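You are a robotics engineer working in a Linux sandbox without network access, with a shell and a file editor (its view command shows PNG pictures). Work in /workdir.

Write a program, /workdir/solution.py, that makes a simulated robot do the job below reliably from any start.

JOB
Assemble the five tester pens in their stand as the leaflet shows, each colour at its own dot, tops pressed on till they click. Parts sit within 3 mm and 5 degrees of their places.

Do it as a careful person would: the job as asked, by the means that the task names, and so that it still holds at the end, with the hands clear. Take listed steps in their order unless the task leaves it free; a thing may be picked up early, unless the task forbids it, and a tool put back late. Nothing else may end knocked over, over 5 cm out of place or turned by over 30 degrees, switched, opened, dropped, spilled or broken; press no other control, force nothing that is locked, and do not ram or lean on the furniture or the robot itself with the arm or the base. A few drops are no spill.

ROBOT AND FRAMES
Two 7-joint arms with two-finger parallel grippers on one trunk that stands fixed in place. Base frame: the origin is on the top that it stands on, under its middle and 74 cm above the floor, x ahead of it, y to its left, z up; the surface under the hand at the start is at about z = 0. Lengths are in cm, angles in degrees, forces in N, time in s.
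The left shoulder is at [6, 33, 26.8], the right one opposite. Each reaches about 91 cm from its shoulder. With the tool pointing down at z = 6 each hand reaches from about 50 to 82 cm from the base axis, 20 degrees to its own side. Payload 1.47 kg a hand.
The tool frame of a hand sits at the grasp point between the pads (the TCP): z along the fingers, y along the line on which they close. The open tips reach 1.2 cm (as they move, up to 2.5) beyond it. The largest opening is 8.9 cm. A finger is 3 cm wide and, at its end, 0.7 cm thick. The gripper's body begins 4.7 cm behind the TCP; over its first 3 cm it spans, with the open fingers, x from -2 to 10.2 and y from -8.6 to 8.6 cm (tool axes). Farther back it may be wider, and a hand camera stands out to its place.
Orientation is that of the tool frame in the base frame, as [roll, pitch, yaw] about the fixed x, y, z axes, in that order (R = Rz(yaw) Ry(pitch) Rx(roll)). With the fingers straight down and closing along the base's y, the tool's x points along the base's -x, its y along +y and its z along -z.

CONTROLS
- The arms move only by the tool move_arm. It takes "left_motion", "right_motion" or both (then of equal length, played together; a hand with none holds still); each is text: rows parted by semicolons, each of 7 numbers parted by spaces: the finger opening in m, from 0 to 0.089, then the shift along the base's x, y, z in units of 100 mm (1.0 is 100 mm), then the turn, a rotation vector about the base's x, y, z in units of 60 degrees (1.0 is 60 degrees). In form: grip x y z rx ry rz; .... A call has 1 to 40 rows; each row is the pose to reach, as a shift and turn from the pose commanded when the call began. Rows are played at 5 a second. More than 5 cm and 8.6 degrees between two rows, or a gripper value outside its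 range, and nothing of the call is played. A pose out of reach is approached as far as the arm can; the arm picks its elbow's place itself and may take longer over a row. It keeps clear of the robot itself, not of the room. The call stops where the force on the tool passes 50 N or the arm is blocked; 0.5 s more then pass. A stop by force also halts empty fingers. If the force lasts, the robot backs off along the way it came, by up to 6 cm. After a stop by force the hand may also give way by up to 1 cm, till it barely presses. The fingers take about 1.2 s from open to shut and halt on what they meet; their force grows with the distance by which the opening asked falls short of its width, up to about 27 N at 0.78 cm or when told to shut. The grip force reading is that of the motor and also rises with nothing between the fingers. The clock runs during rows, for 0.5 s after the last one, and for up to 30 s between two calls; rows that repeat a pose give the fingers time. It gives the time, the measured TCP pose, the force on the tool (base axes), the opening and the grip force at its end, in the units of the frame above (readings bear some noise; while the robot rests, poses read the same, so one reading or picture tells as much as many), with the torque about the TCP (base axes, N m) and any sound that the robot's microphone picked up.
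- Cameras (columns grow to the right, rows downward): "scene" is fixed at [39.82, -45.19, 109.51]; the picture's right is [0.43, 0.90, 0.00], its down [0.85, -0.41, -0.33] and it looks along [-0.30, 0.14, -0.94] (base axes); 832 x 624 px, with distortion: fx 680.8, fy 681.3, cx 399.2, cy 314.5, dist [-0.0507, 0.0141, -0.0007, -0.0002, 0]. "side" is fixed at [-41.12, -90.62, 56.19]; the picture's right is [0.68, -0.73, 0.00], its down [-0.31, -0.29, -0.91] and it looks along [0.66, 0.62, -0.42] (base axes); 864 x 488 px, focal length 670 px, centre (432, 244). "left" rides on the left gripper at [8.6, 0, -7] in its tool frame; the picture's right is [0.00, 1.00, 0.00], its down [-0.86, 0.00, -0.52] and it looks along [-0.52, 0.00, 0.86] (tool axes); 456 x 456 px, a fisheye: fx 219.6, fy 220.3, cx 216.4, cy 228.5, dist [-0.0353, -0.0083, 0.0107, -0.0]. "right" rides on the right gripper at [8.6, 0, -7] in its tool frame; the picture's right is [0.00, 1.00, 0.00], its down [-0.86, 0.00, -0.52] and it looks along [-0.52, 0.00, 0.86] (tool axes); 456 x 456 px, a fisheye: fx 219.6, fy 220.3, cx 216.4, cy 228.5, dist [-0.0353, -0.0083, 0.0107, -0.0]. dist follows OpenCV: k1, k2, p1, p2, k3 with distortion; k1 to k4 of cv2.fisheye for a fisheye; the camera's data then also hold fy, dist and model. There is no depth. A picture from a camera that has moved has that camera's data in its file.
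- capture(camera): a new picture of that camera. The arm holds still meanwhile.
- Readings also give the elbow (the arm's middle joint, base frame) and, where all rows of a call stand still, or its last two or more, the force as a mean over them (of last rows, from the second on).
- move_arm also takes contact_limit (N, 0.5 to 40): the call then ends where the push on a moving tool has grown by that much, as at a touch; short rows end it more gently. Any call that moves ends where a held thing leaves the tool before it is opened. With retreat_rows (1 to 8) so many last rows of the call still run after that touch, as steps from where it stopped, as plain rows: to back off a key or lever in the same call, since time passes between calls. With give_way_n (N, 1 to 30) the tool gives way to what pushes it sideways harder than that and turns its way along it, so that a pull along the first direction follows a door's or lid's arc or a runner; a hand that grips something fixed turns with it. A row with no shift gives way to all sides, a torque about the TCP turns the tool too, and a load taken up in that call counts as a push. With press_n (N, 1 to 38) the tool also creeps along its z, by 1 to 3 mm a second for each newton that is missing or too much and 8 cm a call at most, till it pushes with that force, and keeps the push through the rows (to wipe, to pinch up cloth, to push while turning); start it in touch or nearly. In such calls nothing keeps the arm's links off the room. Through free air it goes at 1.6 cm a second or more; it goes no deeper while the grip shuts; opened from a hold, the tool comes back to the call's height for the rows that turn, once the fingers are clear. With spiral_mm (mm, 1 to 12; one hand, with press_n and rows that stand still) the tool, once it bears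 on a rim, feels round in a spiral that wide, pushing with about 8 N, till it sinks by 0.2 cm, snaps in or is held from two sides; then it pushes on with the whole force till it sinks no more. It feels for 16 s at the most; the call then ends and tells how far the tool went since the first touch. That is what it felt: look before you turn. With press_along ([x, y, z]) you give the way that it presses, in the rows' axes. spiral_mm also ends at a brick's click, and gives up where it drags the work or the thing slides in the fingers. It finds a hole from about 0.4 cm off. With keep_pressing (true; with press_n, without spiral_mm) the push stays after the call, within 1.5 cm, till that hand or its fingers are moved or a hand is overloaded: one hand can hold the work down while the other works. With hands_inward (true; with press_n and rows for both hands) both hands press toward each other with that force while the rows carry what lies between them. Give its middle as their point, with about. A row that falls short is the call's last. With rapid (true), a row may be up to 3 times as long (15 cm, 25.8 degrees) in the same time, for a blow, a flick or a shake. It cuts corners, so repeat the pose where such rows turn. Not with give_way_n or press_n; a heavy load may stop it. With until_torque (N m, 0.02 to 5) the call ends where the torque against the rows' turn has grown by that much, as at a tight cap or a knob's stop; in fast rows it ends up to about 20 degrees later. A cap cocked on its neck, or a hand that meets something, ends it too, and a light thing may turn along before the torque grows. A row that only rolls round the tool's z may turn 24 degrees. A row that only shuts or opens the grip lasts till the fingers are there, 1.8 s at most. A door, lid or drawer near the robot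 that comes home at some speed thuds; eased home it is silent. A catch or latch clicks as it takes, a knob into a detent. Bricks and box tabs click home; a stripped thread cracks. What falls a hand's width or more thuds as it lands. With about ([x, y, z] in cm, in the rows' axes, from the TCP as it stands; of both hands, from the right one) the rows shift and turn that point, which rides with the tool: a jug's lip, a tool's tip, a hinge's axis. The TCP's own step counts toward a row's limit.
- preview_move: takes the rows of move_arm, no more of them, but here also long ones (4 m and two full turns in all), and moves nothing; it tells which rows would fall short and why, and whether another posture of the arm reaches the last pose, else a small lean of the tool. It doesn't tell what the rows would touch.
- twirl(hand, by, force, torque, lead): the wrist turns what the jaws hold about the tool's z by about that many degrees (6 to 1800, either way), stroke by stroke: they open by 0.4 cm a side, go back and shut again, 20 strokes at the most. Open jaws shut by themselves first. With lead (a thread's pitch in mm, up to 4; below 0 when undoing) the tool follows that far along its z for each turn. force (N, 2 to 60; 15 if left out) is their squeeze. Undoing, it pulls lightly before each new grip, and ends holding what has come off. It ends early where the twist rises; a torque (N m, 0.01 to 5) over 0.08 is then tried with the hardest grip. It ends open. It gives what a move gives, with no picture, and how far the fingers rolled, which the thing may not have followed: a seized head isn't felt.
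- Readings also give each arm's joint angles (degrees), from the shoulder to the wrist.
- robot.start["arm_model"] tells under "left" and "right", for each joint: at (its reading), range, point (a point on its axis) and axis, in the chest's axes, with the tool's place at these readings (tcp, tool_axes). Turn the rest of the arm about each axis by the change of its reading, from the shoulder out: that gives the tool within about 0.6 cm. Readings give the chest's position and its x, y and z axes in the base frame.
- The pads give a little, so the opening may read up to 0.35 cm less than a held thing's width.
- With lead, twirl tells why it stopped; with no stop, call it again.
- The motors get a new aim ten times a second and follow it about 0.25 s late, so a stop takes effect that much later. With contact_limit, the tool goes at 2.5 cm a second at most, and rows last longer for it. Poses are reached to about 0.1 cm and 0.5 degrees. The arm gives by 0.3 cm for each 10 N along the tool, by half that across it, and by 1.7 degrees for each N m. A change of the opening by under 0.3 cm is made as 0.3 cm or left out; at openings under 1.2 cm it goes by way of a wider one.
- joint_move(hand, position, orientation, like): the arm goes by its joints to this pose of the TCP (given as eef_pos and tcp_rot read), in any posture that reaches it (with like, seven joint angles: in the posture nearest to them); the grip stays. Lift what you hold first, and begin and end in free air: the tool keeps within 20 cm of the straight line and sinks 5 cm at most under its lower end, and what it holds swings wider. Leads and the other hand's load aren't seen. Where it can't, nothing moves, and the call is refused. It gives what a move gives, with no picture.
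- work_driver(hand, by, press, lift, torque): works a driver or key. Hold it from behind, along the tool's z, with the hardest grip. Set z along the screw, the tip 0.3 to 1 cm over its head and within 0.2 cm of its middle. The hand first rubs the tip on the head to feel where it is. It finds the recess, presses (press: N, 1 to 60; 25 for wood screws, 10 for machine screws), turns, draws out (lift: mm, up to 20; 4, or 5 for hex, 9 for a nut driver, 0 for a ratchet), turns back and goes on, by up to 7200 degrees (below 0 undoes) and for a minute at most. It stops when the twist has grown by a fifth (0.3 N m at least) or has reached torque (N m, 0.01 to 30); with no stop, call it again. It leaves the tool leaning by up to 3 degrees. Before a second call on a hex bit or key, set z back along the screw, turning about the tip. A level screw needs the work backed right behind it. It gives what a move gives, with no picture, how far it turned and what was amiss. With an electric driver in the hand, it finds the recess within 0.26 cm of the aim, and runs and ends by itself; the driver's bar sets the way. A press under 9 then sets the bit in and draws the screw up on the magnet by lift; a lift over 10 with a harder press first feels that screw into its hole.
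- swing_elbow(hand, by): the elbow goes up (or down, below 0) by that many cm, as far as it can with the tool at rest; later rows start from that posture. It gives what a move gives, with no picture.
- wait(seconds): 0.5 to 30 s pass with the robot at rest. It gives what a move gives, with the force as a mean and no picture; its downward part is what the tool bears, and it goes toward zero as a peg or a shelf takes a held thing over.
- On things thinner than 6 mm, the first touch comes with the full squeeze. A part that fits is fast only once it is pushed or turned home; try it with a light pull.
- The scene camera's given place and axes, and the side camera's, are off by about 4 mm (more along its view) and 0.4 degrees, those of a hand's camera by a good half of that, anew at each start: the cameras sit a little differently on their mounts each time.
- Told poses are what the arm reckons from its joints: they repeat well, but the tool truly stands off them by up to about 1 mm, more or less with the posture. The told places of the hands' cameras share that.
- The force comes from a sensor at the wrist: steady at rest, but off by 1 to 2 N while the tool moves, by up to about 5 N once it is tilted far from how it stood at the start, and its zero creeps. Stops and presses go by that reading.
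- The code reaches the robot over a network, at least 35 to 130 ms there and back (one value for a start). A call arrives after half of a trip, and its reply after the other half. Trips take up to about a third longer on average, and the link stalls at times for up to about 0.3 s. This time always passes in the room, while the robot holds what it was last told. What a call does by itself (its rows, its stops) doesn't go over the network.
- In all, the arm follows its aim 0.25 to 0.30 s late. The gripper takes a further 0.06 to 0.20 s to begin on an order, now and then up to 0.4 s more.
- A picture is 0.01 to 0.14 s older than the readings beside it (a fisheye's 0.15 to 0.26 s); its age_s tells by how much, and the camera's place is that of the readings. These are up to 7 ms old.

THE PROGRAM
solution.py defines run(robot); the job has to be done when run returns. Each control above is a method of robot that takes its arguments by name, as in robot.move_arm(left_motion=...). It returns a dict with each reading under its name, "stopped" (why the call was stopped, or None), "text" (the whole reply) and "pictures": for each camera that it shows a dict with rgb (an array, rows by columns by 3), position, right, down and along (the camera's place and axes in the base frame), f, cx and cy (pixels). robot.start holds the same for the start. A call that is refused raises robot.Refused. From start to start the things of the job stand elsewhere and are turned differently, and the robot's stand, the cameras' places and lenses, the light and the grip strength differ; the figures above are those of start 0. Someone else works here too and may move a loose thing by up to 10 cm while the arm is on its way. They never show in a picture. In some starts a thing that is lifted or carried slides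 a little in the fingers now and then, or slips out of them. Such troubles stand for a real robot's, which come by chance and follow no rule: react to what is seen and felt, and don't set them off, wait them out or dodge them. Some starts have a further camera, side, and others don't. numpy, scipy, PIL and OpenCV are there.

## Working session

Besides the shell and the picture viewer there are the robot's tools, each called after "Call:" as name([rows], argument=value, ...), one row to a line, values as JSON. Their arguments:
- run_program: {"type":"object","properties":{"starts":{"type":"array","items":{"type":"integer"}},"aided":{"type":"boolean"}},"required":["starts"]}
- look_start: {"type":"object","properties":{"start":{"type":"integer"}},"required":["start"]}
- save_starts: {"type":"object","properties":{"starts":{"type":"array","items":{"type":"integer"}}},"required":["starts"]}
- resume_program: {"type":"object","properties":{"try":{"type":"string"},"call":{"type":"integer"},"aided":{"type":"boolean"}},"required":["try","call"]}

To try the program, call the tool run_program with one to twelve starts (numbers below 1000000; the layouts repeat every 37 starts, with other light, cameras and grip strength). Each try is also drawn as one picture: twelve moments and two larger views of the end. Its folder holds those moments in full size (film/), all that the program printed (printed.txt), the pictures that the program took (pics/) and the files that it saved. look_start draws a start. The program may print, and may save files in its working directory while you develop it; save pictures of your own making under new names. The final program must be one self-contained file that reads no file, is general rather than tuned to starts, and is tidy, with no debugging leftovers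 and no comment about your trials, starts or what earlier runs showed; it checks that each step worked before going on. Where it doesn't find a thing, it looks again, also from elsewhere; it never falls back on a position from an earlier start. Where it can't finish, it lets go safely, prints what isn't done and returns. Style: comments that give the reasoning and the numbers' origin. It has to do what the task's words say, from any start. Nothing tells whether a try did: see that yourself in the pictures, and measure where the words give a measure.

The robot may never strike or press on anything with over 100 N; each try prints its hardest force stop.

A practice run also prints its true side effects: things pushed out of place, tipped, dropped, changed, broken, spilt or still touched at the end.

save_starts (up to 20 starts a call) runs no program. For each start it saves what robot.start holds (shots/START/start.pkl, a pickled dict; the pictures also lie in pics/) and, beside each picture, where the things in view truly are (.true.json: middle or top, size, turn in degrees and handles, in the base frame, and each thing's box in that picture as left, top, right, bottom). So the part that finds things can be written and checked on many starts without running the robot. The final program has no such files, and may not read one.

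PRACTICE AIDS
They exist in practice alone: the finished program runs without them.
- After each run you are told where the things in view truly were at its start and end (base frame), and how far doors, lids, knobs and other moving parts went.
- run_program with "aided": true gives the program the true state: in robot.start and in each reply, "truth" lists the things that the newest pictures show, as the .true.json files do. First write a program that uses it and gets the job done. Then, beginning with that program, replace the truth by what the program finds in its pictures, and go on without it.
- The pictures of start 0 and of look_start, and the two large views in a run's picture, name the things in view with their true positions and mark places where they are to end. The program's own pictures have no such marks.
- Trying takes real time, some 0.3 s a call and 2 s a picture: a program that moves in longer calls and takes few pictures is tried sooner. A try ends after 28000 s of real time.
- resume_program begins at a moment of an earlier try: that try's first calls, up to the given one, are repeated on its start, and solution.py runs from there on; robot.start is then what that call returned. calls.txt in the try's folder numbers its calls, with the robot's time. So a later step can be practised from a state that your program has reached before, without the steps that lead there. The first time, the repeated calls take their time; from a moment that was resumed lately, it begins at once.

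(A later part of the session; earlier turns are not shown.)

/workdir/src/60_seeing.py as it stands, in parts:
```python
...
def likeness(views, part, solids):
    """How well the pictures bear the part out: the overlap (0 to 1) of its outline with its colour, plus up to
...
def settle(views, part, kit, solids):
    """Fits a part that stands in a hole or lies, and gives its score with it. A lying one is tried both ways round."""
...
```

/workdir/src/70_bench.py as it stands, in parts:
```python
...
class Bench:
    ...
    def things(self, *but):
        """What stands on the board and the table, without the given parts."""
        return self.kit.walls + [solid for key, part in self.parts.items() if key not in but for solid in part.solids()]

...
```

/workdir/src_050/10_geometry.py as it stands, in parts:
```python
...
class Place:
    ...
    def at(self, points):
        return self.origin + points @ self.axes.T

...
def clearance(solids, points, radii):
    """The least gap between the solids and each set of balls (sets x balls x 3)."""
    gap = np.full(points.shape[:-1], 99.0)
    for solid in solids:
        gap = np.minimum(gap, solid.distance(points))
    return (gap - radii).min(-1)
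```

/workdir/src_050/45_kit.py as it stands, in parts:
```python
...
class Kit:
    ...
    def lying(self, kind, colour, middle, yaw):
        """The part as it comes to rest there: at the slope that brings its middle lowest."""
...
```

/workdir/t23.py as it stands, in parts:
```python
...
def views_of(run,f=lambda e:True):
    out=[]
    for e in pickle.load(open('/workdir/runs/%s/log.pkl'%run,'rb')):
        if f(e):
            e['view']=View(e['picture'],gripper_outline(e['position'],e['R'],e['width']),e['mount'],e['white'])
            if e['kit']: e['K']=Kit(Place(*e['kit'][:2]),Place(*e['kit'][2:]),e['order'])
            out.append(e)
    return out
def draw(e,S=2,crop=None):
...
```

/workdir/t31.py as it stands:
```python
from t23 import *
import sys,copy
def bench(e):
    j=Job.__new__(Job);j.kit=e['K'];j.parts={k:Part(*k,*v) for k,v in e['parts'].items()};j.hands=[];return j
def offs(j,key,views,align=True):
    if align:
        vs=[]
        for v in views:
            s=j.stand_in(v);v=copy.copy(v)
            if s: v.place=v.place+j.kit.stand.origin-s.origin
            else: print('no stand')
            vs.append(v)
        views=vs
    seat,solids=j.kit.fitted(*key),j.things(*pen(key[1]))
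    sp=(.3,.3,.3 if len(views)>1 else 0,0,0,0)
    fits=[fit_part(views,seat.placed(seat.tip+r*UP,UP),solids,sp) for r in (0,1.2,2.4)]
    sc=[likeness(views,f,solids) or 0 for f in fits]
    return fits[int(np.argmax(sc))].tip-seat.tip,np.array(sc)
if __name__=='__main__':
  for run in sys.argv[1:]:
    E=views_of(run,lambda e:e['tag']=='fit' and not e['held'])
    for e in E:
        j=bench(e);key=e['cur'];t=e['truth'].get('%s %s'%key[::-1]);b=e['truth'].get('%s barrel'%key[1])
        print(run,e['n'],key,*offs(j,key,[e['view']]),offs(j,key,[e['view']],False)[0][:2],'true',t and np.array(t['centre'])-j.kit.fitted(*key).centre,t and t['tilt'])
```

Call:
run_program(starts=[149,151,152,154,156,157,158,159], aided=true)

```text
start 149: the program ran to its end; ended at 1057 s after 645 calls; force stops 0; side effects: none; picture: runs/051_start149/film.png
truly, at the start (base frame, cm): black pen barrel middle [31.9, 17.4, 2.7], turned -90.0 degrees; bare black refill middle [35.5, -26.3, 6.6], turned -90.0 degrees; blue pen barrel middle [31.9, 30.0, 2.7], turned -90.0 degrees; bare blue refill middle [35.5, -38.8, 6.6], turned -90.0 degrees; red pen barrel middle [31.9, 21.6, 2.7], turned -90.0 degrees; bare red refill middle [35.5, -30.4, 6.6], turned -90.0 degrees; green pen barrel middle [31.9, 13.2, 2.7], turned -90.0 degrees; bare green refill middle [35.5, -22.1, 6.6], turned -90.0 degrees; orange pen barrel middle [31.9, 25.8, 2.7], turned -90.0 degrees; bare orange refill middle [35.5, -34.6, 6.6], turned -90.0 degrees; black pen top middle [27.6, -30.5, 3.5], turned -90.0 degrees; blue pen top middle [31.9, -32.9, 1.5], turned 69.0 degrees; red pen top middle [24.7, -39.7, 1.5], turned -24.0 degrees; green pen top middle [27.6, -22.1, 3.5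], turned -90.0 degrees; orange pen top middle [27.6, -26.3, 3.5], turned -90.0 degrees; pen tester stand middle [30.8, -4.5, 3.4], turned -90.0 degrees
truly, at the end (base frame, cm): black pen barrel middle [31.6, 4.0, 7.4], turned -114.0 degrees; bare black refill middle [31.6, 3.9, 6.9], turned -43.0 degrees; blue pen barrel middle [31.7, -0.5, 7.4], turned 157.0 degrees; bare blue refill middle [31.7, -0.5, 6.9], turned -46.0 degrees; red pen barrel middle [31.6, -4.5, 7.4], turned 123.0 degrees; bare red refill middle [31.6, -4.5, 6.9], turned -112.0 degrees; green pen barrel middle [31.6, -8.7, 7.4], turned -114.0 degrees; bare green refill middle [31.7, -8.7, 6.9], turned -54.0 degrees; orange pen barrel middle [31.7, -12.9, 7.4], turned 158.0 degrees; bare orange refill middle [31.6, -12.9, 6.9], turned -55.0 degrees; black pen top middle [27.6, -30.5, 3.5], turned -90.0 degrees; blue pen top middle [31.9, -32.9, 1.5], turned 69.0 degrees; red pen top middle [24.7, -39.7, 1.5], turned -24.0 degrees; green pen top middle [27.6, -22.1, 3.5], turned -90.0 degrees; orange pen top middle [27.6, -26.3, 3.5], turned -90.0 degrees
#112 DROP red barrel [38.43 18.61 10.42]
Setback: dropped
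  #114 move l [38.18, 17.72, 12.61] F [0.6, -0.4, -0.5] w 0.37 []
Setback: the red barrel slipped from the fingers
  #119 search barrel red
  found barrel red [40.8  21.12  1.65] [ 0.98 -0.07 -0.17] ([40.8, 21.1, 1.6], 100)
#170 take red barrel l [11.  -0.1] {'loosely': True} [-0.01  0.01 -0.05] tilt 100
#200 take red barrel l [25.   7.4 -1. ] {} [-0.07 -0.06 -0.1 ] tilt 90
#394 DROP blue refill [ 38.24 -33.38  16.87]
  #395 move r [38.3, -33.23, 23.24] F [0.3, 0.2, -0.1] w 1.41 ['heard: thud']
Setback: dropped
  #396 move r [38.3, -33.23, 23.24] F [0.3, 0.2, -0.1] w 0.0 []
Setback: the blue refill slipped from the fingers
  #396 search refill blue
  found refill blue [ 44.5  -28.52   0.38] [-0.49  0.87  0.  ] ([44.5, -28.4, 0.3], 90)
#428 take refill blue r [3.  0.1] c2.2/5 op 1.3 [-0.06 -0.03 -0.08] tilt 90
#428 take blue refill r [3.  0.1] {'loosely': True} [-0.06 -0.03 -0.08] tilt 90
#463 take refill blue r [15.  10.4  1. ] c0.3/3 op 1.6 [ 0.03 -0.13 -0.08] tilt 90
#463 take blue refill r [15.  10.4  1. ] {} [ 0.03 -0.13 -0.08] tilt 90
Setback: the fingers closed to 0.0 cm on the blue refill
  #473 move r [18.48, 15.99, 3.18] F [0.2, -0.2, -0.2] w 1.59 []
#485 take refill blue r [15.  10.4 -1. ] c0.3/4 op 1.6 [-0.02 -0.12 -0.08] tilt 90
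#485 take blue refill r [15.  10.4 -1. ] {} [-0.02 -0.12 -0.08] tilt 90
Setback: the fingers closed to 0.0 cm on the blue refill
  #493 move r [18.78, 15.97, 2.97] F [0.4, 0.1, 0.0] w 1.59 []
#505 take refill blue r [15.  10.4  1. ] c0.3/5 op 1.6 [ 0.09 -0.08 -0.08] tilt 90
#505 take blue refill r [15.  10.4  1. ] {} [ 0.09 -0.08 -0.08] tilt 90
  #524 move r [29.52, 1.0, 16.31] F [0.1, 0.0, 0.1] w 0.0 ['stopped in row 19 (right hand): the held thing left the tool; the commanded pose is now the measured one']
Setback: the blue refill slipped from the fingers
  #524 move r [29.52, 1.0, 16.31] F [0.1, 0.0, 0.1] w 0.0 ['stopped in row 19 (right hand)
  #525 search refill blue
Setback: the blue refill is not to be seen
  #641 join r [31.78, -50.83, 18.01] F [0.5, -0.1, -0.4] w 0.0 []
END missing [('refill', 'blue'), ('top', 'black'), ('top', 'blue'), ('top', 'red'), ('top', 'green'), ('top', 'orange')] n 645 cpu 104

start 151: the program ran to its end; ended at 726 s after 425 calls; force stops 0; side effects: none; picture: runs/051_start151/film.png
truly, at the start (base frame, cm): black pen barrel middle [31.9, 7.4, 2.7], turned -90.0 degrees; bare black refill middle [35.5, -36.4, 6.6], turned -90.0 degrees; blue pen barrel middle [31.9, 20.0, 2.7], turned -90.0 degrees; bare blue refill middle [35.5, -48.8, 6.6], turned -90.0 degrees; red pen barrel middle [31.9, 11.6, 2.7], turned -90.0 degrees; bare red refill middle [35.5, -40.4, 6.6], turned -90.0 degrees; green pen barrel middle [31.9, 3.2, 2.7], turned -90.0 degrees; bare green refill middle [35.5, -32.2, 6.6], turned -90.0 degrees; orange pen barrel middle [31.9, 15.8, 2.7], turned -90.0 degrees; bare orange refill middle [35.5, -44.7, 6.6], turned -90.0 degrees; black pen top middle [31.0, -39.2, 1.5],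 turned -39.0 degrees; blue pen top middle [24.6, -49.4, 1.5], turned -28.0 degrees; red pen top middle [27.8, -54.4, 0.8], turned -119.0 degrees; green pen top middle [25.1, -29.5, 1.5], turned 160.0 degrees; orange pen top middle [27.6, -36.3, 3.5], turned -90.0 degrees; sign post middle [19.8, -86.7, 7.0], turned -90.0 degrees
truly, at the end (base frame, cm): black pen barrel middle [31.7, -6.1, 7.4], turned -111.0 degrees; bare black refill middle [31.7, -6.1, 6.9], turned -56.0 degrees; blue pen barrel middle [31.6, -10.3, 7.4], turned 113.0 degrees; bare blue refill middle [31.6, -10.3, 6.9], turned -37.0 degrees; red pen barrel middle [31.6, -14.5, 7.4], turned -114.0 degrees; bare red refill middle [31.6, -14.5, 6.9], turned 67.0 degrees; green pen barrel middle [31.7, -18.7, 7.4], turned -113.0 degrees; bare green refill middle [31.6, -18.7, 6.9], turned -69.0 degrees; orange pen barrel middle [31.7, -22.9, 7.4], turned -113.0 degrees; bare orange refill middle [31.6, -22.9, 6.9], turned -57.0 degrees; black pen top middle [31.0, -39.2, 1.5], turned -39.0 degrees; blue pen top middle [24.6, -49.4, 1.5], turned -28.0 degrees; red pen top middle [27.8, -54.4, 0.8], turned -119.0 degrees; green pen top middle [25.1, -29.5, 1.5], turned 160.0 degrees; orange pen top middle [27.6, -36.3, 3.5], turned -90.0 degrees
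#134 DROP blue barrel [31.67 20.16 10.14]
Setback: dropped
  #136 move l [32.97, 19.65, 12.08] F [0.1, 0.4, -0.1] w 0.37 []
Setback: the blue barrel slipped from the fingers
  #137 search barrel blue
  found barrel blue [31.68 20.51  2.78] [ 0.98 -0.18  0.  ] ([31.8, 20.6, 2.9], 94)
#171 take blue barrel r [30.   7.3 -1. ] {} [0.13 0.1  0.12] tilt 94
  #189 HELD off blue barrel [-0.11  0.1  -0.21] tilt 4
  #200 feel ('barrel', 'blue') 0.16* 0.11* 1.69*
#338 DROP red refill [ 36.18 -39.78  15.74]
Setback: dropped
  #340 move r [36.01, -39.88, 21.99] F [-0.1, 0.4, 0.6] w 0.0 []
Setback: the red refill slipped from the fingers
  #340 search refill red
  found refill red [ 28.64 -40.51   2.79] [-0.98 -0.18  0.  ] ([28.5, -40.6, 2.8], 90)
#390 take refill red r [15.  10.4  1. ] c0.1/8 op 1.6 [ 0.03 -0.08  0.01] tilt 90
#390 take red refill r [15.  10.4  1. ] {} [ 0.03 -0.08  0.01] tilt 90
  #408 REFUSED right 
END missing [('top', 'black'), ('top', 'blue'), ('top', 'red'), ('top', 'green'), ('top', 'orange')] n 425 cpu 50

start 152: the program ran to its end; ended at 577 s after 349 calls; force stops 0; side effects: none; picture: runs/051_start152/film.png
truly, at the start (base frame, cm): black pen barrel middle [31.9, 27.4, 2.7], turned -90.0 degrees; bare black refill middle [35.5, -16.4, 6.6], turned -90.0 degrees; blue pen barrel middle [31.9, 40.0, 2.7], turned -90.0 degrees; bare blue refill middle [35.5, -28.8, 6.6], turned -90.0 degrees; red pen barrel middle [31.9, 31.6, 2.7], turned -90.0 degrees; bare red refill middle [35.5, -20.4, 6.6], turned -90.0 degrees; green pen barrel middle [31.9, 23.2, 2.7], turned -90.0 degrees; bare green refill middle [35.5, -12.2, 6.6], turned -90.0 degrees; orange pen barrel middle [31.9, 35.8, 2.7], turned -90.0 degrees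; bare orange refill middle [35.5, -24.7, 6.6], turned -90.0 degrees; black pen top middle [27.6, -20.5, 3.5], turned -90.0 degrees; blue pen top middle [24.8, -22.8, 1.5], turned 5.0 degrees; red pen top middle [31.2, -30.5, 1.5], turned -93.0 degrees; green pen top middle [25.4, -9.5, 1.5], turned -73.0 degrees; orange pen top middle [27.6, -16.3, 3.5], turned -90.0 degrees; pen tester stand middle [30.8, 5.5, 3.4], turned -90.0 degrees
truly, at the end (base frame, cm): black pen barrel middle [31.5, 13.9, 7.4], turned 120.0 degrees; bare black refill middle [31.5, 13.9, 6.9], turned -65.0 degrees; blue pen barrel middle [31.6, 9.7, 7.4], turned 127.0 degrees; bare blue refill middle [31.6, 9.8, 6.9], turned -27.0 degrees; red pen barrel middle [31.6, 5.5, 7.4], turned 119.0 degrees; bare red refill middle [31.6, 5.5, 6.9], turned -67.0 degrees; green pen barrel middle [31.6, 17.8, 1.5], turned 85.0 degrees; bare green refill middle [35.5, -12.2, 6.6], turned -90.0 degrees; orange pen barrel middle [31.6, -2.9, 7.4], turned 118.0 degrees; bare orange refill middle [31.6, -2.9, 6.9], turned -73.0 degrees; black pen top middle [27.5, -20.5, 3.5], turned -90.0 degrees; blue pen top middle [24.8, -22.8, 1.5], turned 5.0 degrees; red pen top middle [31.2, -30.5, 1.5], turned -93.0 degrees; green pen top middle [25.4, -9.5, 1.5], turned -73.0 degrees; orange pen top middle [27.5, -16.3, 3.5], turned -90.0 degrees
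#95 DROP green barrel [32.35 20.6  11.32]
Setback: dropped
  #97 move l [33.53, 20.77, 13.21] F [0.2, -0.2, -0.1] w 0.42 []
Setback: the green barrel slipped from the fingers
  #101 search barrel green
  found barrel green [31.47 17.87  1.55] [ 1.   -0.09  0.  ] ([31.6, 17.8, 1.5], 90)
END missing [('barrel', 'green'), ('refill', 'green'), ('top', 'black'), ('top', 'blue'), ('top', 'red'), ('top', 'green'), ('top', 'orange')] n 349 cpu 40

start 154: the program ran to its end; ended at 1281 s after 750 calls; force stops 0; side effects: none; picture: runs/051_start154/film.png
truly, at the start (base frame, cm): black pen barrel middle [31.9, 27.4, 2.7], turned -90.0 degrees; bare black refill middle [35.5, -16.3, 6.6], turned -90.0 degrees; blue pen barrel middle [31.9, 40.0, 2.7], turned -90.0 degrees; bare blue refill middle [35.5, -28.8, 6.6], turned -90.0 degrees; red pen barrel middle [31.9, 31.6, 2.7], turned -90.0 degrees; bare red refill middle [35.5, -20.4, 6.6], turned -90.0 degrees; green pen barrel middle [31.9, 23.2, 2.7], turned -90.0 degrees; bare green refill middle [35.5, -12.1, 6.6], turned -90.0 degrees; orange pen barrel middle [31.9, 35.8, 2.7], turned -90.0 degrees; bare orange refill middle [35.5, -24.6, 6.6], turned -90.0 degrees; black pen top middle [31.0, -18.4, 1.5], turned 20.0 degrees; blue pen top middle [32.6, -27.4, 1.5], turned 31.0 degrees; red pen top middle [26.3, -32.3, 1.5], turned 38.0 degrees; green pen top middle [27.6, -12.1, 3.5], turned -90.0 degrees; orange pen top middle [27.6, -16.3, 3.5], turned -90.0 degrees; pen tester stand middle [30.8, 5.5, 3.4], turned -90.0 degrees
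truly, at the end (base frame, cm): black pen barrel middle [32.8, 13.7, 7.4], turned 128.0 degrees; bare black refill middle [32.8, 13.8, 6.9], turned -62.0 degrees; blue pen barrel middle [32.9, 9.5, 7.4], turned 126.0 degrees; bare blue refill middle [33.0, 9.5, 6.9], turned -24.0 degrees; red pen barrel middle [33.1, 5.3, 7.4], turned 120.0 degrees; bare red refill middle [33.1, 5.3, 6.9], turned -3.0 degrees; green pen barrel middle [33.1, 1.2, 7.4], turned 114.0 degrees; bare green refill middle [33.2, 1.2, 6.9], turned -77.0 degrees; orange pen barrel middle [33.3, -3.1, 7.4], turned 114.0 degrees; bare orange refill middle [33.3, -3.1, 6.9], turned -30.0 degrees; black pen top middle [33.2, -39.2, 0.6], turned 105.0 degrees; blue pen top middle [34.0, -41.8, 0.6], turned -59.0 degrees; red pen top middle [28.9, -32.8, 1.5], turned 40.0 degrees; green pen top middle [29.5, -12.4, 3.5], turned -89.0 degrees; orange pen top middle [29.6, -16.7, 3.5], turned -87.0 degrees
6.  73. 155.]
#392 DROP red refill [ 35.93 -20.04  15.48]
Setback: dropped
  #394 move l [35.83, -19.99, 21.8] F [-0.3, -1.1, -0.7] w 0.0 []
Setback: the red refill slipped from the fingers
  #394 search refill red
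  found refill red [ 32.74 -20.     1.2 ] [0.05 1.   0.  ] ([32.7, -20.0, 1.2], 90)
#452 push l [  8.5  14.  -90.   18. ] [ 0.  -6.4] f 4 c3.8 gone 6.5
  #458 WRONG refill red [-0.15  0.9  -0.  ] tilt 90
#472 push l [  8.5   0.  -90.  -18. ] [ 0.  -6.4] f 4 c2.0 gone 6.4
#490 push l [  8.5  14.  -90.    0.1] [ 0.  -6.4] f 4 c3.7 gone 6.5
  #493 WRONG refill red [-0.05  0.95 -0.  ] tilt 90
#505 push l [  8.5  14.  -90.  -18. ] [ 0.  -2.4] f 4 c2.2 gone 2.5
  #508 WRONG refill red [-0.04  0.95 -0.  ] tilt 90
#522 push l [  8.5  14.  -90.  -18. ] [ 0.  -2.4] f 4 c2.3 gone 2.4
#538 push l [  8.5  14.  -90.    0.1] [ 0.  -6.4] f 4 c7.3 gone 6.4
#547 take refill red r [2.  0.1] c4.6/8 op 1.1 [-0.04 -0.    0.06] tilt 90
#547 take red refill r [2.  0.1] {'loosely': True} [-0.04 -0.    0.06] tilt 90
Setback: the fingers met something on their way down
  #557 move r [33.12, -32.44, 3.97] F [0.2, 0.7, 2.1] w 1.16 ['stopped in row 7 (right han
  #561 WRONG refill red [0.08 1.   0.13] tilt 90
#568 take refill red r [1.  0.1] c5.2/8 op 3.6 [0.08 1.   0.13] tilt 90
#568 take red refill r [1.  0.1] {'loosely': True} [0.08 1.   0.13] tilt 90
  #572 GLANCE red refill [-0.04 -0.    0.  ] [0.12 1.   0.13] tilt 90
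  #586 WRONG refill red [-0.31 -0.36 -0.  ] tilt 90
#595 take refill red r [ 7.  -0.1] c2.1/2 op 1.2 [-0.31 -0.36 -0.  ] tilt 90
#595 take red refill r [ 7.  -0.1] {'loosely': True} [-0.31 -0.36 -0.  ] tilt 90
  #599 GLANCE red refill [-0.06 -0.11  0.  ] [-0.25 -0.25 -0.  ] tilt 90
#620 take refill red r [15.  10.4  1. ] c1.1/4 op 1.6 [-0.13 -0.21 -0.  ] tilt 90
#620 take red refill r [15.  10.4  1. ] {} [-0.13 -0.21 -0.  ] tilt 90
Setback: the red refill slipped from the fingers
  #646 move r [30.56, 5.76, 23.05] F [0.9, 0.4, 0.8] w 0.0 ['stopped in row 3 (right hand)
  #668 review stand [32.25  5.21  5.91] 1.7 board [33.24  5.21  0.9 ] 1.6
#696 take refill red r [8.  0.1] c2.1/4 op 1.2 [-0.1   0.01 -0.  ] tilt 90
#696 take red refill r [8.  0.1] {'loosely': True} [-0.1   0.01 -0.  ] tilt 90
#724 take refill red r [15.  10.4 -1. ] c1.1/4 op 1.6 [ 0.04 -0.04 -0.  ] tilt 90
#724 take red refill r [15.  10.4 -1. ] {} [ 0.04 -0.04 -0.  ] tilt 90
END missing [('top', 'black'), ('top', 'blue'), ('top', 'red'), ('top', 'green'), ('top', 'orange')] n 750 cpu 111

start 156: the program ran to its end; ended at 1346 s after 805 calls; force stops 0; side effects: none; picture: runs/051_start156/film.png
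truly, at the start (base frame, cm): black pen barrel middle [21.9, 17.4, 2.7], turned -90.0 degrees; bare black refill middle [25.5, -26.3, 6.6], turned -90.0 degrees; blue pen barrel middle [21.9, 30.0, 2.7], turned -90.0 degrees; bare blue refill middle [25.5, -38.8, 6.6], turned -90.0 degrees; red pen barrel middle [21.9, 21.6, 2.7], turned -90.0 degrees; bare red refill middle [25.5, -30.4, 6.6], turned -90.0 degrees; green pen barrel middle [21.9, 13.2, 2.7], turned -90.0 degrees; bare green refill middle [25.5, -22.1, 6.6], turned -90.0 degrees; orange pen barrel middle [21.9, 25.8, 2.7], turned -90.0 degrees; bare orange refill middle [25.5, -34.6, 6.6], turned -90.0 degrees; black pen top middle [20.7, -30.4, 1.5], turned 37.0 degrees; blue pen top middle [17.6, -34.7, 3.5], turned -90.0 degrees; red pen top middle [20.7, -48.0, 0.6], turned 118.0 degrees; green pen top middle [17.6, -22.1, 3.5], turned -90.0 degrees; orange pen top middle [14.4, -25.6, 1.5], turned -33.0 degrees; tester pen leaflet middle [47.9, -0.1, 13.3], turned -89.0 degrees
truly, at the end (base frame, cm): black pen barrel middle [21.6, 4.0, 7.4], turned 157.0 degrees; bare black refill middle [21.6, 4.0, 6.9], turned -9.0 degrees; blue pen barrel middle [21.7, -0.3, 7.4], turned 114.0 degrees; bare blue refill middle [21.7, -0.4, 6.9], turned -58.0 degrees; red pen barrel middle [21.9, 21.6, 2.7], turned -90.0 degrees; bare red refill middle [25.5, -30.4, 6.6], turned -90.0 degrees; green pen barrel middle [21.6, -8.6, 7.4], turned 113.0 degrees; bare green refill middle [24.9, -15.8, 1.2], turned -21.0 degrees; orange pen barrel middle [19.9, 20.4, 3.1], turned -89.0 degrees; bare orange refill middle [25.5, -34.6, 6.6], turned -90.0 degrees; black pen top middle [20.7, -30.4, 1.5],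 turned 37.0 degrees; blue pen top middle [17.6, -34.7, 3.5], turned -90.0 degrees; red pen top middle [20.7, -48.0, 0.6], turned 118.0 degrees; green pen top middle [17.6, -22.1, 3.5], turned -90.0 degrees; orange pen top middle [14.4, -25.6, 1.5], turned -33.0 degrees
0.0, 1.5] w 2.31 ['stopped in row 6 (right han
#469 take black barrel r [30.   7.3 -1. ] {} [ 0.16 -0.06 -0.04] tilt 90
Setback: the fingers met something on their way down
  #474 move r [23.07, 17.55, 5.16] F [-0.6, 0.4, 1.0] w 2.31 ['stopped in row 6 (right han
#485 take black barrel l [10.   7.7  1. ] {} [ 0.18 -0.05 -0.04] tilt 90
#510 take red barrel l [  0. -25.] {'loosely': True} [ 0.15 -0.03 -0.04] tilt 90
Setback: the fingers met something on their way down
  #519 move l [21.79, 21.59, 6.5] F [-0.2, -0.2, 0.9] w 2.0 ['stopped in row 3 (left hand)
#530 take red barrel r [ 6.  -0.1] {'loosely': True} [ 0.04 -0.02 -0.04] tilt 90
Setback: the fingers met something on their way down
  #542 move r [21.94, 21.73, 6.1] F [-0.5, 0.1, 0.7] w 1.96 ['stopped in row 4 (right hand
#554 take red barrel r [ 0.  -0.1] {'loosely': True} [ 0.17 -0.03 -0.04] tilt 90
Setback: the fingers met something on their way down
  #562 move r [22.16, 21.73, 6.1] F [-0.6, 0.1, 1.0] w 2.35 ['stopped in row 4 (right hand
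#574 take red barrel r [ 6.  -0.1] {'loosely': True} [ 0.15 -0.01 -0.04] tilt 90
Setback: the fingers met something on their way down
  #581 move r [22.0, 21.7, 6.14] F [-0.3, 0.1, 0.7] w 1.91 ['stopped in row 4 (right hand)
#593 take red barrel r [ 0.  -0.1] {'loosely': True} [ 0.17 -0.05 -0.04] tilt 90
Setback: the fingers met something on their way down
  #601 move r [22.18, 21.78, 6.14] F [-0.5, 0.1, 0.6] w 2.31 ['stopped in row 4 (right han
#612 take red barrel r [1.  0.1] {'loosely': True} [ 0.13 -0.05 -0.04] tilt 90
Setback: the fingers met something on their way down
  #618 move r [22.12, 21.9, 6.08] F [-0.7, 0.5, 0.9] w 2.93 ['stopped in row 4 (right hand
#630 take red barrel r [  0. -25.] {'loosely': True} [ 0.17 -0.04 -0.04] tilt 90
Setback: the fingers met something on their way down
  #637 move r [21.57, 21.68, 6.51] F [-0.5, 0.3, 1.2] w 1.96 ['stopped in row 3 (right han
#704 DROP green refill [ 25.06 -16.38  18.59]
  #705 move r [25.51, -15.12, 24.6] F [-1.1, 0.4, 0.4] w 1.41 ['heard: thud']
Setback: dropped
  #706 move r [25.51, -15.12, 24.6] F [-1.0, 0.2, 0.2] w 0.0 []
Setback: the green refill slipped from the fingers
  #706 search refill green
  found refill green [ 24.93 -15.59   1.22] [-0.35 -0.94  0.  ] ([24.9, -15.8, 1.2], 90)
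END missing [('barrel', 'red'), ('barrel', 'orange'), ('refill', 'red'), ('refill', 'green'), ('refill', 'orange'), ('top', 'black'), ('top', 'blue'), ('top', 'red'), ('top', 'green'), ('top', 'orange')] n 805 cpu 310

start 157: the program ran to its end; ended at 793 s after 450 calls; force stops 0; side effects: none; picture: runs/051_start157/film.png
truly, at the start (base frame, cm): black pen barrel middle [21.9, 7.4, 2.7], turned -90.0 degrees; bare black refill middle [25.5, -36.3, 6.6], turned -90.0 degrees; blue pen barrel middle [21.9, 20.0, 2.7], turned -90.0 degrees; bare blue refill middle [25.5, -48.8, 6.6], turned -90.0 degrees; red pen barrel middle [21.9, 11.6, 2.7], turned -90.0 degrees; bare red refill middle [25.5, -40.4, 6.6], turned -90.0 degrees; green pen barrel middle [21.9, 3.2, 2.7], turned -90.0 degrees; bare green refill middle [25.5, -32.1, 6.6], turned -90.0 degrees; orange pen barrel middle [21.9, 15.8, 2.7], turned -90.0 degrees; bare orange refill middle [25.5, -44.6, 6.6], turned -90.0 degrees; black pen top middle [17.6, -40.5, 3.5], turned -90.0 degrees; blue pen top middle [14.6, -43.4, 1.5], turned 0.0 degrees; red pen top middle [20.1, -52.2, 1.5], turned 57.0 degrees; green pen top middle [17.6, -32.1, 3.5], turned -90.0 degrees; orange pen top middle [21.6, -38.1, 1.5], turned 107.0 degrees; sign post middle [9.8, -86.7, 7.0], turned -90.0 degrees
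truly, at the end (base frame, cm): black pen barrel middle [21.6, -6.0, 7.4], turned 113.0 degrees; bare black refill middle [21.6, -6.1, 6.9], turned 169.0 degrees; blue pen barrel middle [21.6, -10.2, 7.4], turned 113.0 degrees; bare blue refill middle [21.6, -10.2, 6.9], turned -46.0 degrees; red pen barrel middle [21.6, -14.5, 7.4], turned 101.0 degrees; bare red refill middle [21.7, -14.5, 6.9], turned -59.0 degrees; green pen barrel middle [21.6, -18.6, 7.4], turned 112.0 degrees; bare green refill middle [21.6, -18.6, 6.9], turned -67.0 degrees; orange pen barrel middle [21.7, -22.8, 7.4], turned 113.0 degrees; bare orange refill middle [21.6, -22.8, 6.9], turned 70.0 degrees; black pen top middle [17.6, -40.5, 3.5], turned -90.0 degrees; blue pen top middle [14.6, -43.4, 1.5], turned 0.0 degrees; red pen top middle [20.1, -52.2, 1.5], turned 57.0 degrees; green pen top middle [17.6, -32.1, 3.5], turned -90.0 degrees; orange pen top middle [21.6, -38.1, 1.5], turned 107.0 degrees
#111 DROP red barrel [21.08  3.42 11.62]
Setback: dropped
  #113 move l [22.44, 4.11, 13.42] F [0.3, 0.0, 1.0] w 0.36 []
Setback: the red barrel slipped from the fingers
  #117 search barrel red
  found barrel red [20.14  3.95  2.4 ] [ 0.48  0.86 -0.16] ([20.2, 3.9, 3.4], 84)
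  #123 WRONG barrel red [0.06 0.02 1.  ] tilt 84
  #129 PROPPED barrel red [20.14  3.88  2.4 ] [20.19  3.97  3.38] [ 0.01 -0.07  0.02] tilt 84
#148 take red barrel l [40.   6.9 -1. ] {} [ 0.01 -0.07  0.02] tilt 84
#355 DROP blue refill [ 27.77 -45.9   16.23]
  #356 move r [27.72, -45.89, 22.54] F [-0.3, -0.3, 0.4] w 1.4 ['heard: thud']
Setback: dropped
  #357 move r [27.72, -45.89, 22.54] F [-0.2, -0.3, 0.4] w 0.0 []
Setback: the blue refill slipped from the fingers
  #357 search refill blue
  found refill blue [ 35.21 -42.36   0.31] [-0.51  0.86  0.  ] ([35.1, -42.2, 0.3], 90)
  #389 REFUSED right 
#399 take refill blue r [4.  0.1] c2.1/3 op 1.2 [-0.09  0.12 -0.01] tilt 90
#399 take blue refill r [4.  0.1] {'loosely': True} [-0.09  0.12 -0.01] tilt 90
#431 take refill blue r [30.  10.2 -1. ] c0.3/3 op 1.6 [-0.01 -0.14 -0.01] tilt 90
#431 take blue refill r [30.  10.2 -1. ] {} [-0.01 -0.14 -0.01] tilt 90
END missing [('top', 'black'), ('top', 'blue'), ('top', 'red'), ('top', 'green'), ('top', 'orange')] n 450 cpu 64

start 158: the program ran to its end; ended at 879 s after 572 calls; force stops 0; side effects: none; picture: runs/051_start158/film.png
truly, at the start (base frame, cm): black pen barrel middle [21.9, 27.4, 2.7], turned -90.0 degrees; bare black refill middle [25.5, -16.3, 6.6], turned -90.0 degrees; blue pen barrel middle [21.9, 40.0, 2.7], turned -90.0 degrees; bare blue refill middle [25.5, -28.8, 6.6], turned -90.0 degrees; red pen barrel middle [21.9, 31.6, 2.7], turned -90.0 degrees; bare red refill middle [25.5, -20.4, 6.6], turned -90.0 degrees; green pen barrel middle [21.9, 23.2, 2.7], turned -90.0 degrees; bare green refill middle [25.5, -12.1, 6.6], turned -90.0 degrees; orange pen barrel middle [21.9, 35.8, 2.7], turned -90.0 degrees;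 bare orange refill middle [25.5, -24.6, 6.6], turned -90.0 degrees; black pen top middle [17.6, -20.5, 3.5], turned -90.0 degrees; blue pen top middle [21.9, -26.0, 1.5], turned 50.0 degrees; red pen top middle [21.7, -31.5, 1.5], turned -35.0 degrees; green pen top middle [17.6, -12.1, 3.5], turned -90.0 degrees; orange pen top middle [17.6, -16.3, 3.5], turned -90.0 degrees; tester pen leaflet middle [49.4, 7.2, 13.3], turned -92.0 degrees
truly, at the end (base frame, cm): black pen barrel middle [21.8, 10.3, 7.4], turned 116.0 degrees; blue pen barrel middle [21.8, 6.2, 7.4], turned 157.0 degrees; red pen barrel middle [21.6, 1.9, 7.4], turned 116.0 degrees; bare red refill middle [31.5, -13.1, 0.3], turned -3.0 degrees; green pen barrel middle [21.7, 14.9, 1.5], turned -90.0 degrees; bare green refill middle [25.3, -15.7, 6.5], turned -79.0 degrees; orange pen barrel middle [21.5, -6.4, 7.4], turned 116.0 degrees; bare orange refill middle [21.4, -6.4, 6.9], turned -75.0 degrees; black pen top middle [17.2, -24.0, 3.5], turned -91.0 degrees; blue pen top middle [21.9, -29.3, 1.5], turned 40.0 degrees; red pen top middle [21.8, -35.3, 1.5], turned -12.0 degrees; green pen top middle [17.3, -15.6, 3.5], turned -91.0 degrees; orange pen top middle [17.3, -19.8, 3.5], turned -91.0 degrees
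 [0.1, -0.2, 0.1] w 0.43 []
Setback: the green barrel slipped from the fingers
  #97 search barrel green
  found barrel green [21.38 17.99  1.56] [1. 0. 0.] ([21.5, 18.0, 1.5], 90)
#188 push l [  8.5  14.   90.  -18. ] [ 0.01 -4.6 ] f 15 c7.1 gone 4.1
  #219 review stand [20.98  2.4   5.94] -0.6 board [21.96  2.36  0.94] -0.8
#229 push l [  5.  24.  90. -18.] [-0.03 -1.98] f 15 c6.0 gone 1.5
  #263 review stand [20.77  2.73  5.94] -0.7 board [21.75  2.68  0.94] -0.7
#273 push l [  5.  24.  90. -10.] [-0.03 -2.3 ] f 15 c5.8 gone 1.8
  #314 WRONG top black [-0.04 -0.4  -0.04] tilt 0
  #314 review stand [20.82  2.    5.94] -0.8 board [21.81  1.94  0.94] -0.9
#440 DROP red refill [ 25.56 -23.37  15.4 ]
Setback: dropped
  #442 move l [25.51, -23.36, 21.72] F [-0.7, 0.1, 0.1] w 0.0 []
Setback: the red refill slipped from the fingers
  #442 search refill red
  found refill red [ 21.54 -20.75   1.24] [-0.26  0.96  0.  ] ([21.6, -21.0, 1.2], 90)
  #450 WRONG refill red [ 0.18 -0.63 -0.04] tilt 90
#497 take refill red l [ 9. 18.] c6.0/9 op 0.7 [ 0.18 -0.63 -0.04] tilt 90
#497 take red refill l [ 9. 18.] {'loosely': True} [ 0.18 -0.63 -0.04] tilt 90
  #503 GLANCE red refill [-0.02  0.05  0.  ] [ 0.2  -0.68 -0.04] tilt 90
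  #513 join l [46.2, 1.64, 37.49] F [2.5, 3.7, 0.7] w 0.0 ['heard: thud, thud', 'stopped (left hand): the held thing left the tool; the commanded pose is now the measured one']
Setback: the left arm was stopped on its way
  #513 join l [46.2, 1.64, 37.49] F [2.5, 3.7, 0.7] w 0.0 ['heard: thud, thud', 'stopped (
Setback: the red refill slipped from the fingers
  #513 search refill red
  found refill red [32.11 -3.24  0.34] [0.11 0.99 0.  ] ([32.2, -3.1, 0.3], 90)
#528 take refill red l [ 8. 18.] c5.6/7 op 0.7 [ 0.07  0.03 -0.04] tilt 90
#528 take red refill l [ 8. 18.] {'loosely': True} [ 0.07  0.03 -0.04] tilt 90
  #538 join l [39.39, 1.44, 32.32] F [-0.3, 0.0, 0.0] w 0.0 ['heard: thud, thud', 'stopped (left hand): the held thing left the tool; the commanded pose is now the measured one']
Setback: the left arm was stopped on its way
  #538 join l [39.39, 1.44, 32.32] F [-0.3, 0.0, 0.0] w 0.0 ['heard: thud, thud', 'stopped
Setback: the red refill slipped from the fingers
  #538 search refill red
  found refill red [ 31.48 -13.1    0.34] [0.06 1.   0.  ] ([31.5, -13.1, 0.3], 90)
END missing [('barrel', 'green'), ('refill', 'red'), ('refill', 'green'), ('top', 'black'), ('top', 'blue'), ('top', 'red'), ('top', 'green'), ('top', 'orange')] n 572 cpu 103

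start 159: the program ran to its end; ended at 720 s after 442 calls; force stops 0; side effects: none; picture: runs/051_start159/film.png
truly, at the start (base frame, cm): black pen barrel middle [26.9, 2.4, 2.7], turned -90.0 degrees; bare black refill middle [30.5, -41.4, 6.6], turned -90.0 degrees; blue pen barrel middle [26.9, 15.0, 2.7], turned -90.0 degrees; bare blue refill middle [30.5, -53.8, 6.6], turned -90.0 degrees; red pen barrel middle [26.9, 6.6, 2.7], turned -90.0 degrees; bare red refill middle [30.5, -45.4, 6.6], turned -90.0 degrees; green pen barrel middle [26.9, -1.8, 2.7], turned -90.0 degrees; bare green refill middle [30.5, -37.2, 6.6], turned -90.0 degrees; orange pen barrel middle [26.9, 10.8, 2.7], turned -90.0 degrees; bare orange refill middle [30.5, -49.7, 6.6], turned -90.0 degrees; black pen top middle [26.9, -43.1, 1.5], turned 39.0 degrees; blue pen top middle [26.5, -48.3, 1.5], turned 65.0 degrees; red pen top middle [19.8, -57.3, 1.5], turned -14.0 degrees; green pen top middle [22.6, -37.1, 3.5], turned -90.0 degrees; orange pen top middle [22.6, -41.3, 3.5], turned -90.0 degrees; tester pen leaflet middle [53.4, -15.1, 13.3], turned -89.0 degrees
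truly, at the end (base frame, cm): black pen barrel middle [26.6, -11.1, 7.4], turned 24.0 degrees; bare black refill middle [26.6, -11.1, 6.9], turned -66.0 degrees; blue pen barrel middle [26.5, -15.3, 7.4], turned -131.0 degrees; bare blue refill middle [26.5, -15.3, 6.9], turned -31.0 degrees; red pen barrel middle [26.5, -19.6, 7.4], turned -113.0 degrees; bare red refill middle [26.5, -19.6, 6.9], turned -57.0 degrees; green pen barrel middle [26.6, -23.6, 7.4], turned -150.0 degrees; bare green refill middle [26.6, -23.6, 6.9], turned -71.0 degrees; orange pen barrel middle [26.6, -27.9, 7.4], turned -157.0 degrees; bare orange refill middle [26.6, -27.9, 6.9], turned 67.0 degrees; black pen top middle [26.9, -43.1, 1.5], turned 39.0 degrees; blue pen top middle [26.5, -48.3, 1.5], turned 65.0 degrees; red pen top middle [19.8, -57.3, 1.5], turned -14.0 degrees; green pen top middle [22.5, -37.1, 3.5], turned -90.0 degrees; orange pen top middle [22.5, -41.3, 3.5], turned -90.0 degrees
#155 DROP black barrel [24.78 -2.41 11.99]
  #156 move l [26.16, -1.65, 13.72] F [0.5, 0.1, -0.6] w 1.95 ['heard: thud']
Setback: dropped
  #157 move l [26.16, -1.65, 13.71] F [0.5, 0.1, -0.5] w 0.32 []
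Setback: the black barrel slipped from the fingers
  #158 search barrel black
  found barrel black [18.86  1.57  1.74] [0.97 0.15 0.21] ([18.9, 1.5, 1.7], 78)
#172 take black barrel l [30.   7.3  1. ] {} [ 0.04 -0.08 -0.04] tilt 78
#380 DROP black refill [ 31.81 -38.26  16.16]
Setback: dropped
  #382 move r [31.81, -38.27, 22.47] F [0.6, -0.5, -0.3] w 0.0 []
Setback: the black refill slipped from the fingers
  #382 search refill black
  found refill black [ 30.62 -43.13   5.44] [0.23 0.97 0.  ] ([30.5, -43.4, 5.4], 90)
  #388 WRONG refill black [ 0.08  0.5  -0.04] tilt 90
#395 take refill black r [30.  10.2 -1. ] c0.3/2 op 1.6 [ 0.08  0.5  -0.04] tilt 90
#395 take black refill r [30.  10.2 -1. ] {} [ 0.08  0.5  -0.04] tilt 90
  #399 GLANCE black refill [0.04 0.02 0.  ] [ 0.04  0.48 -0.04] tilt 90
Setback: the fingers closed to 0.0 cm on the black refill
  #404 move r [29.39, -48.78, 8.35] F [0.7, -0.5, 0.0] w 1.6 []
  #408 WRONG refill black [ 0.15  0.45 -0.04] tilt 90
#415 take refill black r [30.  10.2  1. ] c0.3/2 op 1.6 [ 0.15  0.45 -0.04] tilt 90
#415 take black refill r [30.  10.2  1. ] {} [ 0.15  0.45 -0.04] tilt 90
  #419 GLANCE black refill [0.07 0.11 0.  ] [ 0.08  0.34 -0.04] tilt 90
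  #428 HELD off black refill [-0.29 -0.14  0.12] tilt 0
  #434 HELD off black refill [-0.22 -0.05  0.24] tilt 37
END missing [('top', 'black'), ('top', 'blue'), ('top', 'red'), ('top', 'green'), ('top', 'orange')] n 442 cpu 45
```

```bash
cd /workdir; cut -c1-150 runs/051_start156/printed.txt | head -30; ls runs/051_start152 | tr '\n' ' '; cut -c1-150 runs/051_start154/printed.txt | head -12
```

```text
#69 DROP orange barrel [22.33 15.84 13.27]
  #70 move l [23.7, 16.53, 15.07] F [-0.6, -0.5, 0.4] w 2.0 ['heard: thud']
Setback: dropped
  #71 move l [23.7, 16.53, 15.07] F [-0.4, -0.1, 0.6] w 0.35 []
Setback: the orange barrel slipped from the fingers
  #81 search barrel orange
  found barrel orange [21.24 16.93  2.28] [ 0.55  0.82 -0.12] ([21.4, 16.6, 3.8], 91)
  #90 LOST barrel orange
  #90 search barrel orange
  found barrel orange [21.22 16.86  2.29] [ 0.56  0.82 -0.14] ([21.4, 16.6, 3.8], 91)
  #102 LOST barrel orange
  #102 search barrel orange
  found barrel orange [21.22 16.91  2.28] [ 0.55  0.82 -0.12] ([21.4, 16.6, 3.8], 91)
  #114 LOST barrel orange
Setback: the orange barrel does not show plainly
  #112 join l [26.54, 19.89, 11.04] F [-0.2, -0.1, 0.6] w 0.35 []
  #115 search barrel orange
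  found barrel orange [21.23 16.91  2.28] [ 0.55  0.82 -0.12] ([21.4, 16.6, 3.8], 91)
  #127 LOST barrel orange
  #127 search barrel orange
  found barrel orange [21.22 16.88  2.28] [ 0.55  0.82 -0.12] ([21.4, 16.6, 3.8], 91)
  #139 LOST barrel orange
  #139 search barrel orange
  found barrel orange [21.22 16.95  2.28] [ 0.55  0.83 -0.12] ([21.4, 16.6, 3.8], 91)
  #151 LOST barrel orange
Setback: the orange barrel does not show plainly
  #149 join l [27.13, 18.58, 11.02] F [-0.6, -0.3, 0.3] w 0.35 []
  #152 search barrel orange
  found barrel orange [21.23 16.9   2.28] [ 0.55  0.82 -0.12] ([21.4, 16.6, 3.8], 91)
  #164 LOST barrel orange
all.txt calls.txt film film.png log.pkl pics printed.txt solution.py state_101.pkl state_116.pkl state_134.pkl state_153.pkl state_175.pkl state_187.pkl state_196.pkl state_206.pkl state_231.pkl state_245.pkl state_259.pkl state_275.pkl state_296.pkl state_312.pkl state_330.pkl state_98.pkl state_barrel.pkl state_refill.pkl #74 DROP orange barrel [33.43 34.69 11.16]
  #75 move l [34.65, 34.42, 13.07] F [-0.1, -0.4, -0.5] w 2.0 ['heard: thud']
Setback: dropped
  #76 move l [34.65, 34.42, 13.07] F [-0.2, -0.1, -0.7] w 0.4 []
Setback: the orange barrel slipped from the fingers
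  #87 search barrel orange
  found barrel orange [33.71 35.87  2.67] [ 1.   -0.01  0.02] ([33.9, 35.8, 2.6], 89)
#183 take orange barrel l [0.  0.1] {'loosely': True} [ 0.13 -0.08 -0.07] tilt 89
#210 take orange barrel l [40.  7. -1.] {} [ 0.13 -0.22 -0.02] tilt 90
  #213 other posture [  5.  -1. -16. 142. -26.  73. 155.] [-21.  -1.  10. 142. -26.  73. 155.]
  #215 other posture [  5.  -1. -16. 142. -26.  73. 155.] [-21.  -1.  10. 142. -26.  73. 154.]
  #217 other posture [  5.  -1. -16. 142. -26.  73. 155.] [-21.  -1.  10. 142. -26.  73. 154.]
```

```bash
cd /workdir; cat > t60.py <<'P'
from t31 import *
E=views_of('051_start156',lambda e:70<e['n']<=90)
key=('barrel','orange')
for e in E:
    j=bench(e);v=[e['view']]
    t=e['truth'].get('orange barrel')
    for solids in (j.kit.walls,j.things(key)):
      p=j.kit.lying(*key,np.array([21.24,16.93,0]),56)
      print(e['n'],v[0].place,likeness(v,p,solids),[(s,q.centre,q.axis,clearance(j.kit.walls,q.at(np.linspace(.2,.8,7)*q.length),0)) for s,q in [settle(v,p,j.kit,solids)]])
cv2.imwrite('v/a.png',draw(E[-1]))
P
OMP_NUM_THREADS=1 python3 t60.py
```

```text
75 [21.86 13.27 20.53] 0.9249002666870426 [(np.float64(0.9797448876452978), array([21.23, 16.73,  2.29]), array([ 0.56,  0.82, -0.14]), np.float64(0.2672735877891186))]
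75 [21.86 13.27 20.53] 0.9339649219961873 [(np.float64(0.9872165831181755), array([21.23, 16.73,  2.29]), array([ 0.56,  0.82, -0.14]), np.float64(0.2672735877891186))]
78 [21.84 21.68 20.57] 0.47558878720883524 [(np.float64(0.9896431738183663), array([21.28, 16.01,  2.29]), array([ 0.59,  0.79, -0.14]), np.float64(0.2672735877891186))]
78 [21.84 21.68 20.57] 0.46589046070949225 [(np.float64(0.9885560560575746), array([21.28, 16.01,  2.29]), array([ 0.59,  0.79, -0.14]), np.float64(0.2672735877891186))]
81 [21.81 17.57 20.49] 0.659835778130268 [(np.float64(1.0073039572756872), array([21.3 , 16.37,  2.29]), array([ 0.58,  0.8 , -0.14]), np.float64(0.2672735877891186))]
81 [21.81 17.57 20.49] 0.6597238646870272 [(np.float64(1.0173888813288232), array([21.3 , 16.37,  2.29]), array([ 0.58,  0.8 , -0.14]), np.float64(0.2672735877891186))]
84 [22.31 15.91 25.81] 0.7777132700035205 [(np.float64(1.0272344719091573), array([21.25, 16.49,  2.29]), array([ 0.57,  0.81, -0.14]), np.float64(0.2672735877891186))]
84 [22.31 15.91 25.81] 0.767566451339964 [(np.float64(1.027894575868521), array([21.25, 16.49,  2.29]), array([ 0.57,  0.81, -0.14]), np.float64(0.2672735877891186))]
87 [21.8   9.68 26.73] 1.030938221832233 [(np.float64(1.031534076351526), array([21.25, 16.95,  2.28]), array([ 0.56,  0.82, -0.12]), np.float64(0.1897860519025385))]
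87 [21.8   9.68 26.73] 1.025362036606951 [(np.float64(1.023924118416118), array([21.25, 16.95,  2.28]), array([ 0.56,  0.82, -0.12]), np.float64(0.1897860519025385))]
90 [21.2  16.94 20.12] 0.6425250931356771 [(np.float64(0.9989053883563632), array([21.33, 16.38,  2.28]), array([ 0.58,  0.8 , -0.12]), np.float64(0.1897860519025385))]
90 [21.2  16.94 20.12] 0.6430029327872181 [(np.float64(1.0085994995777643), array([21.33, 16.38,  2.28]), array([ 0.58,  0.8 , -0.12]), np.float64(0.1897860519025385))]
```

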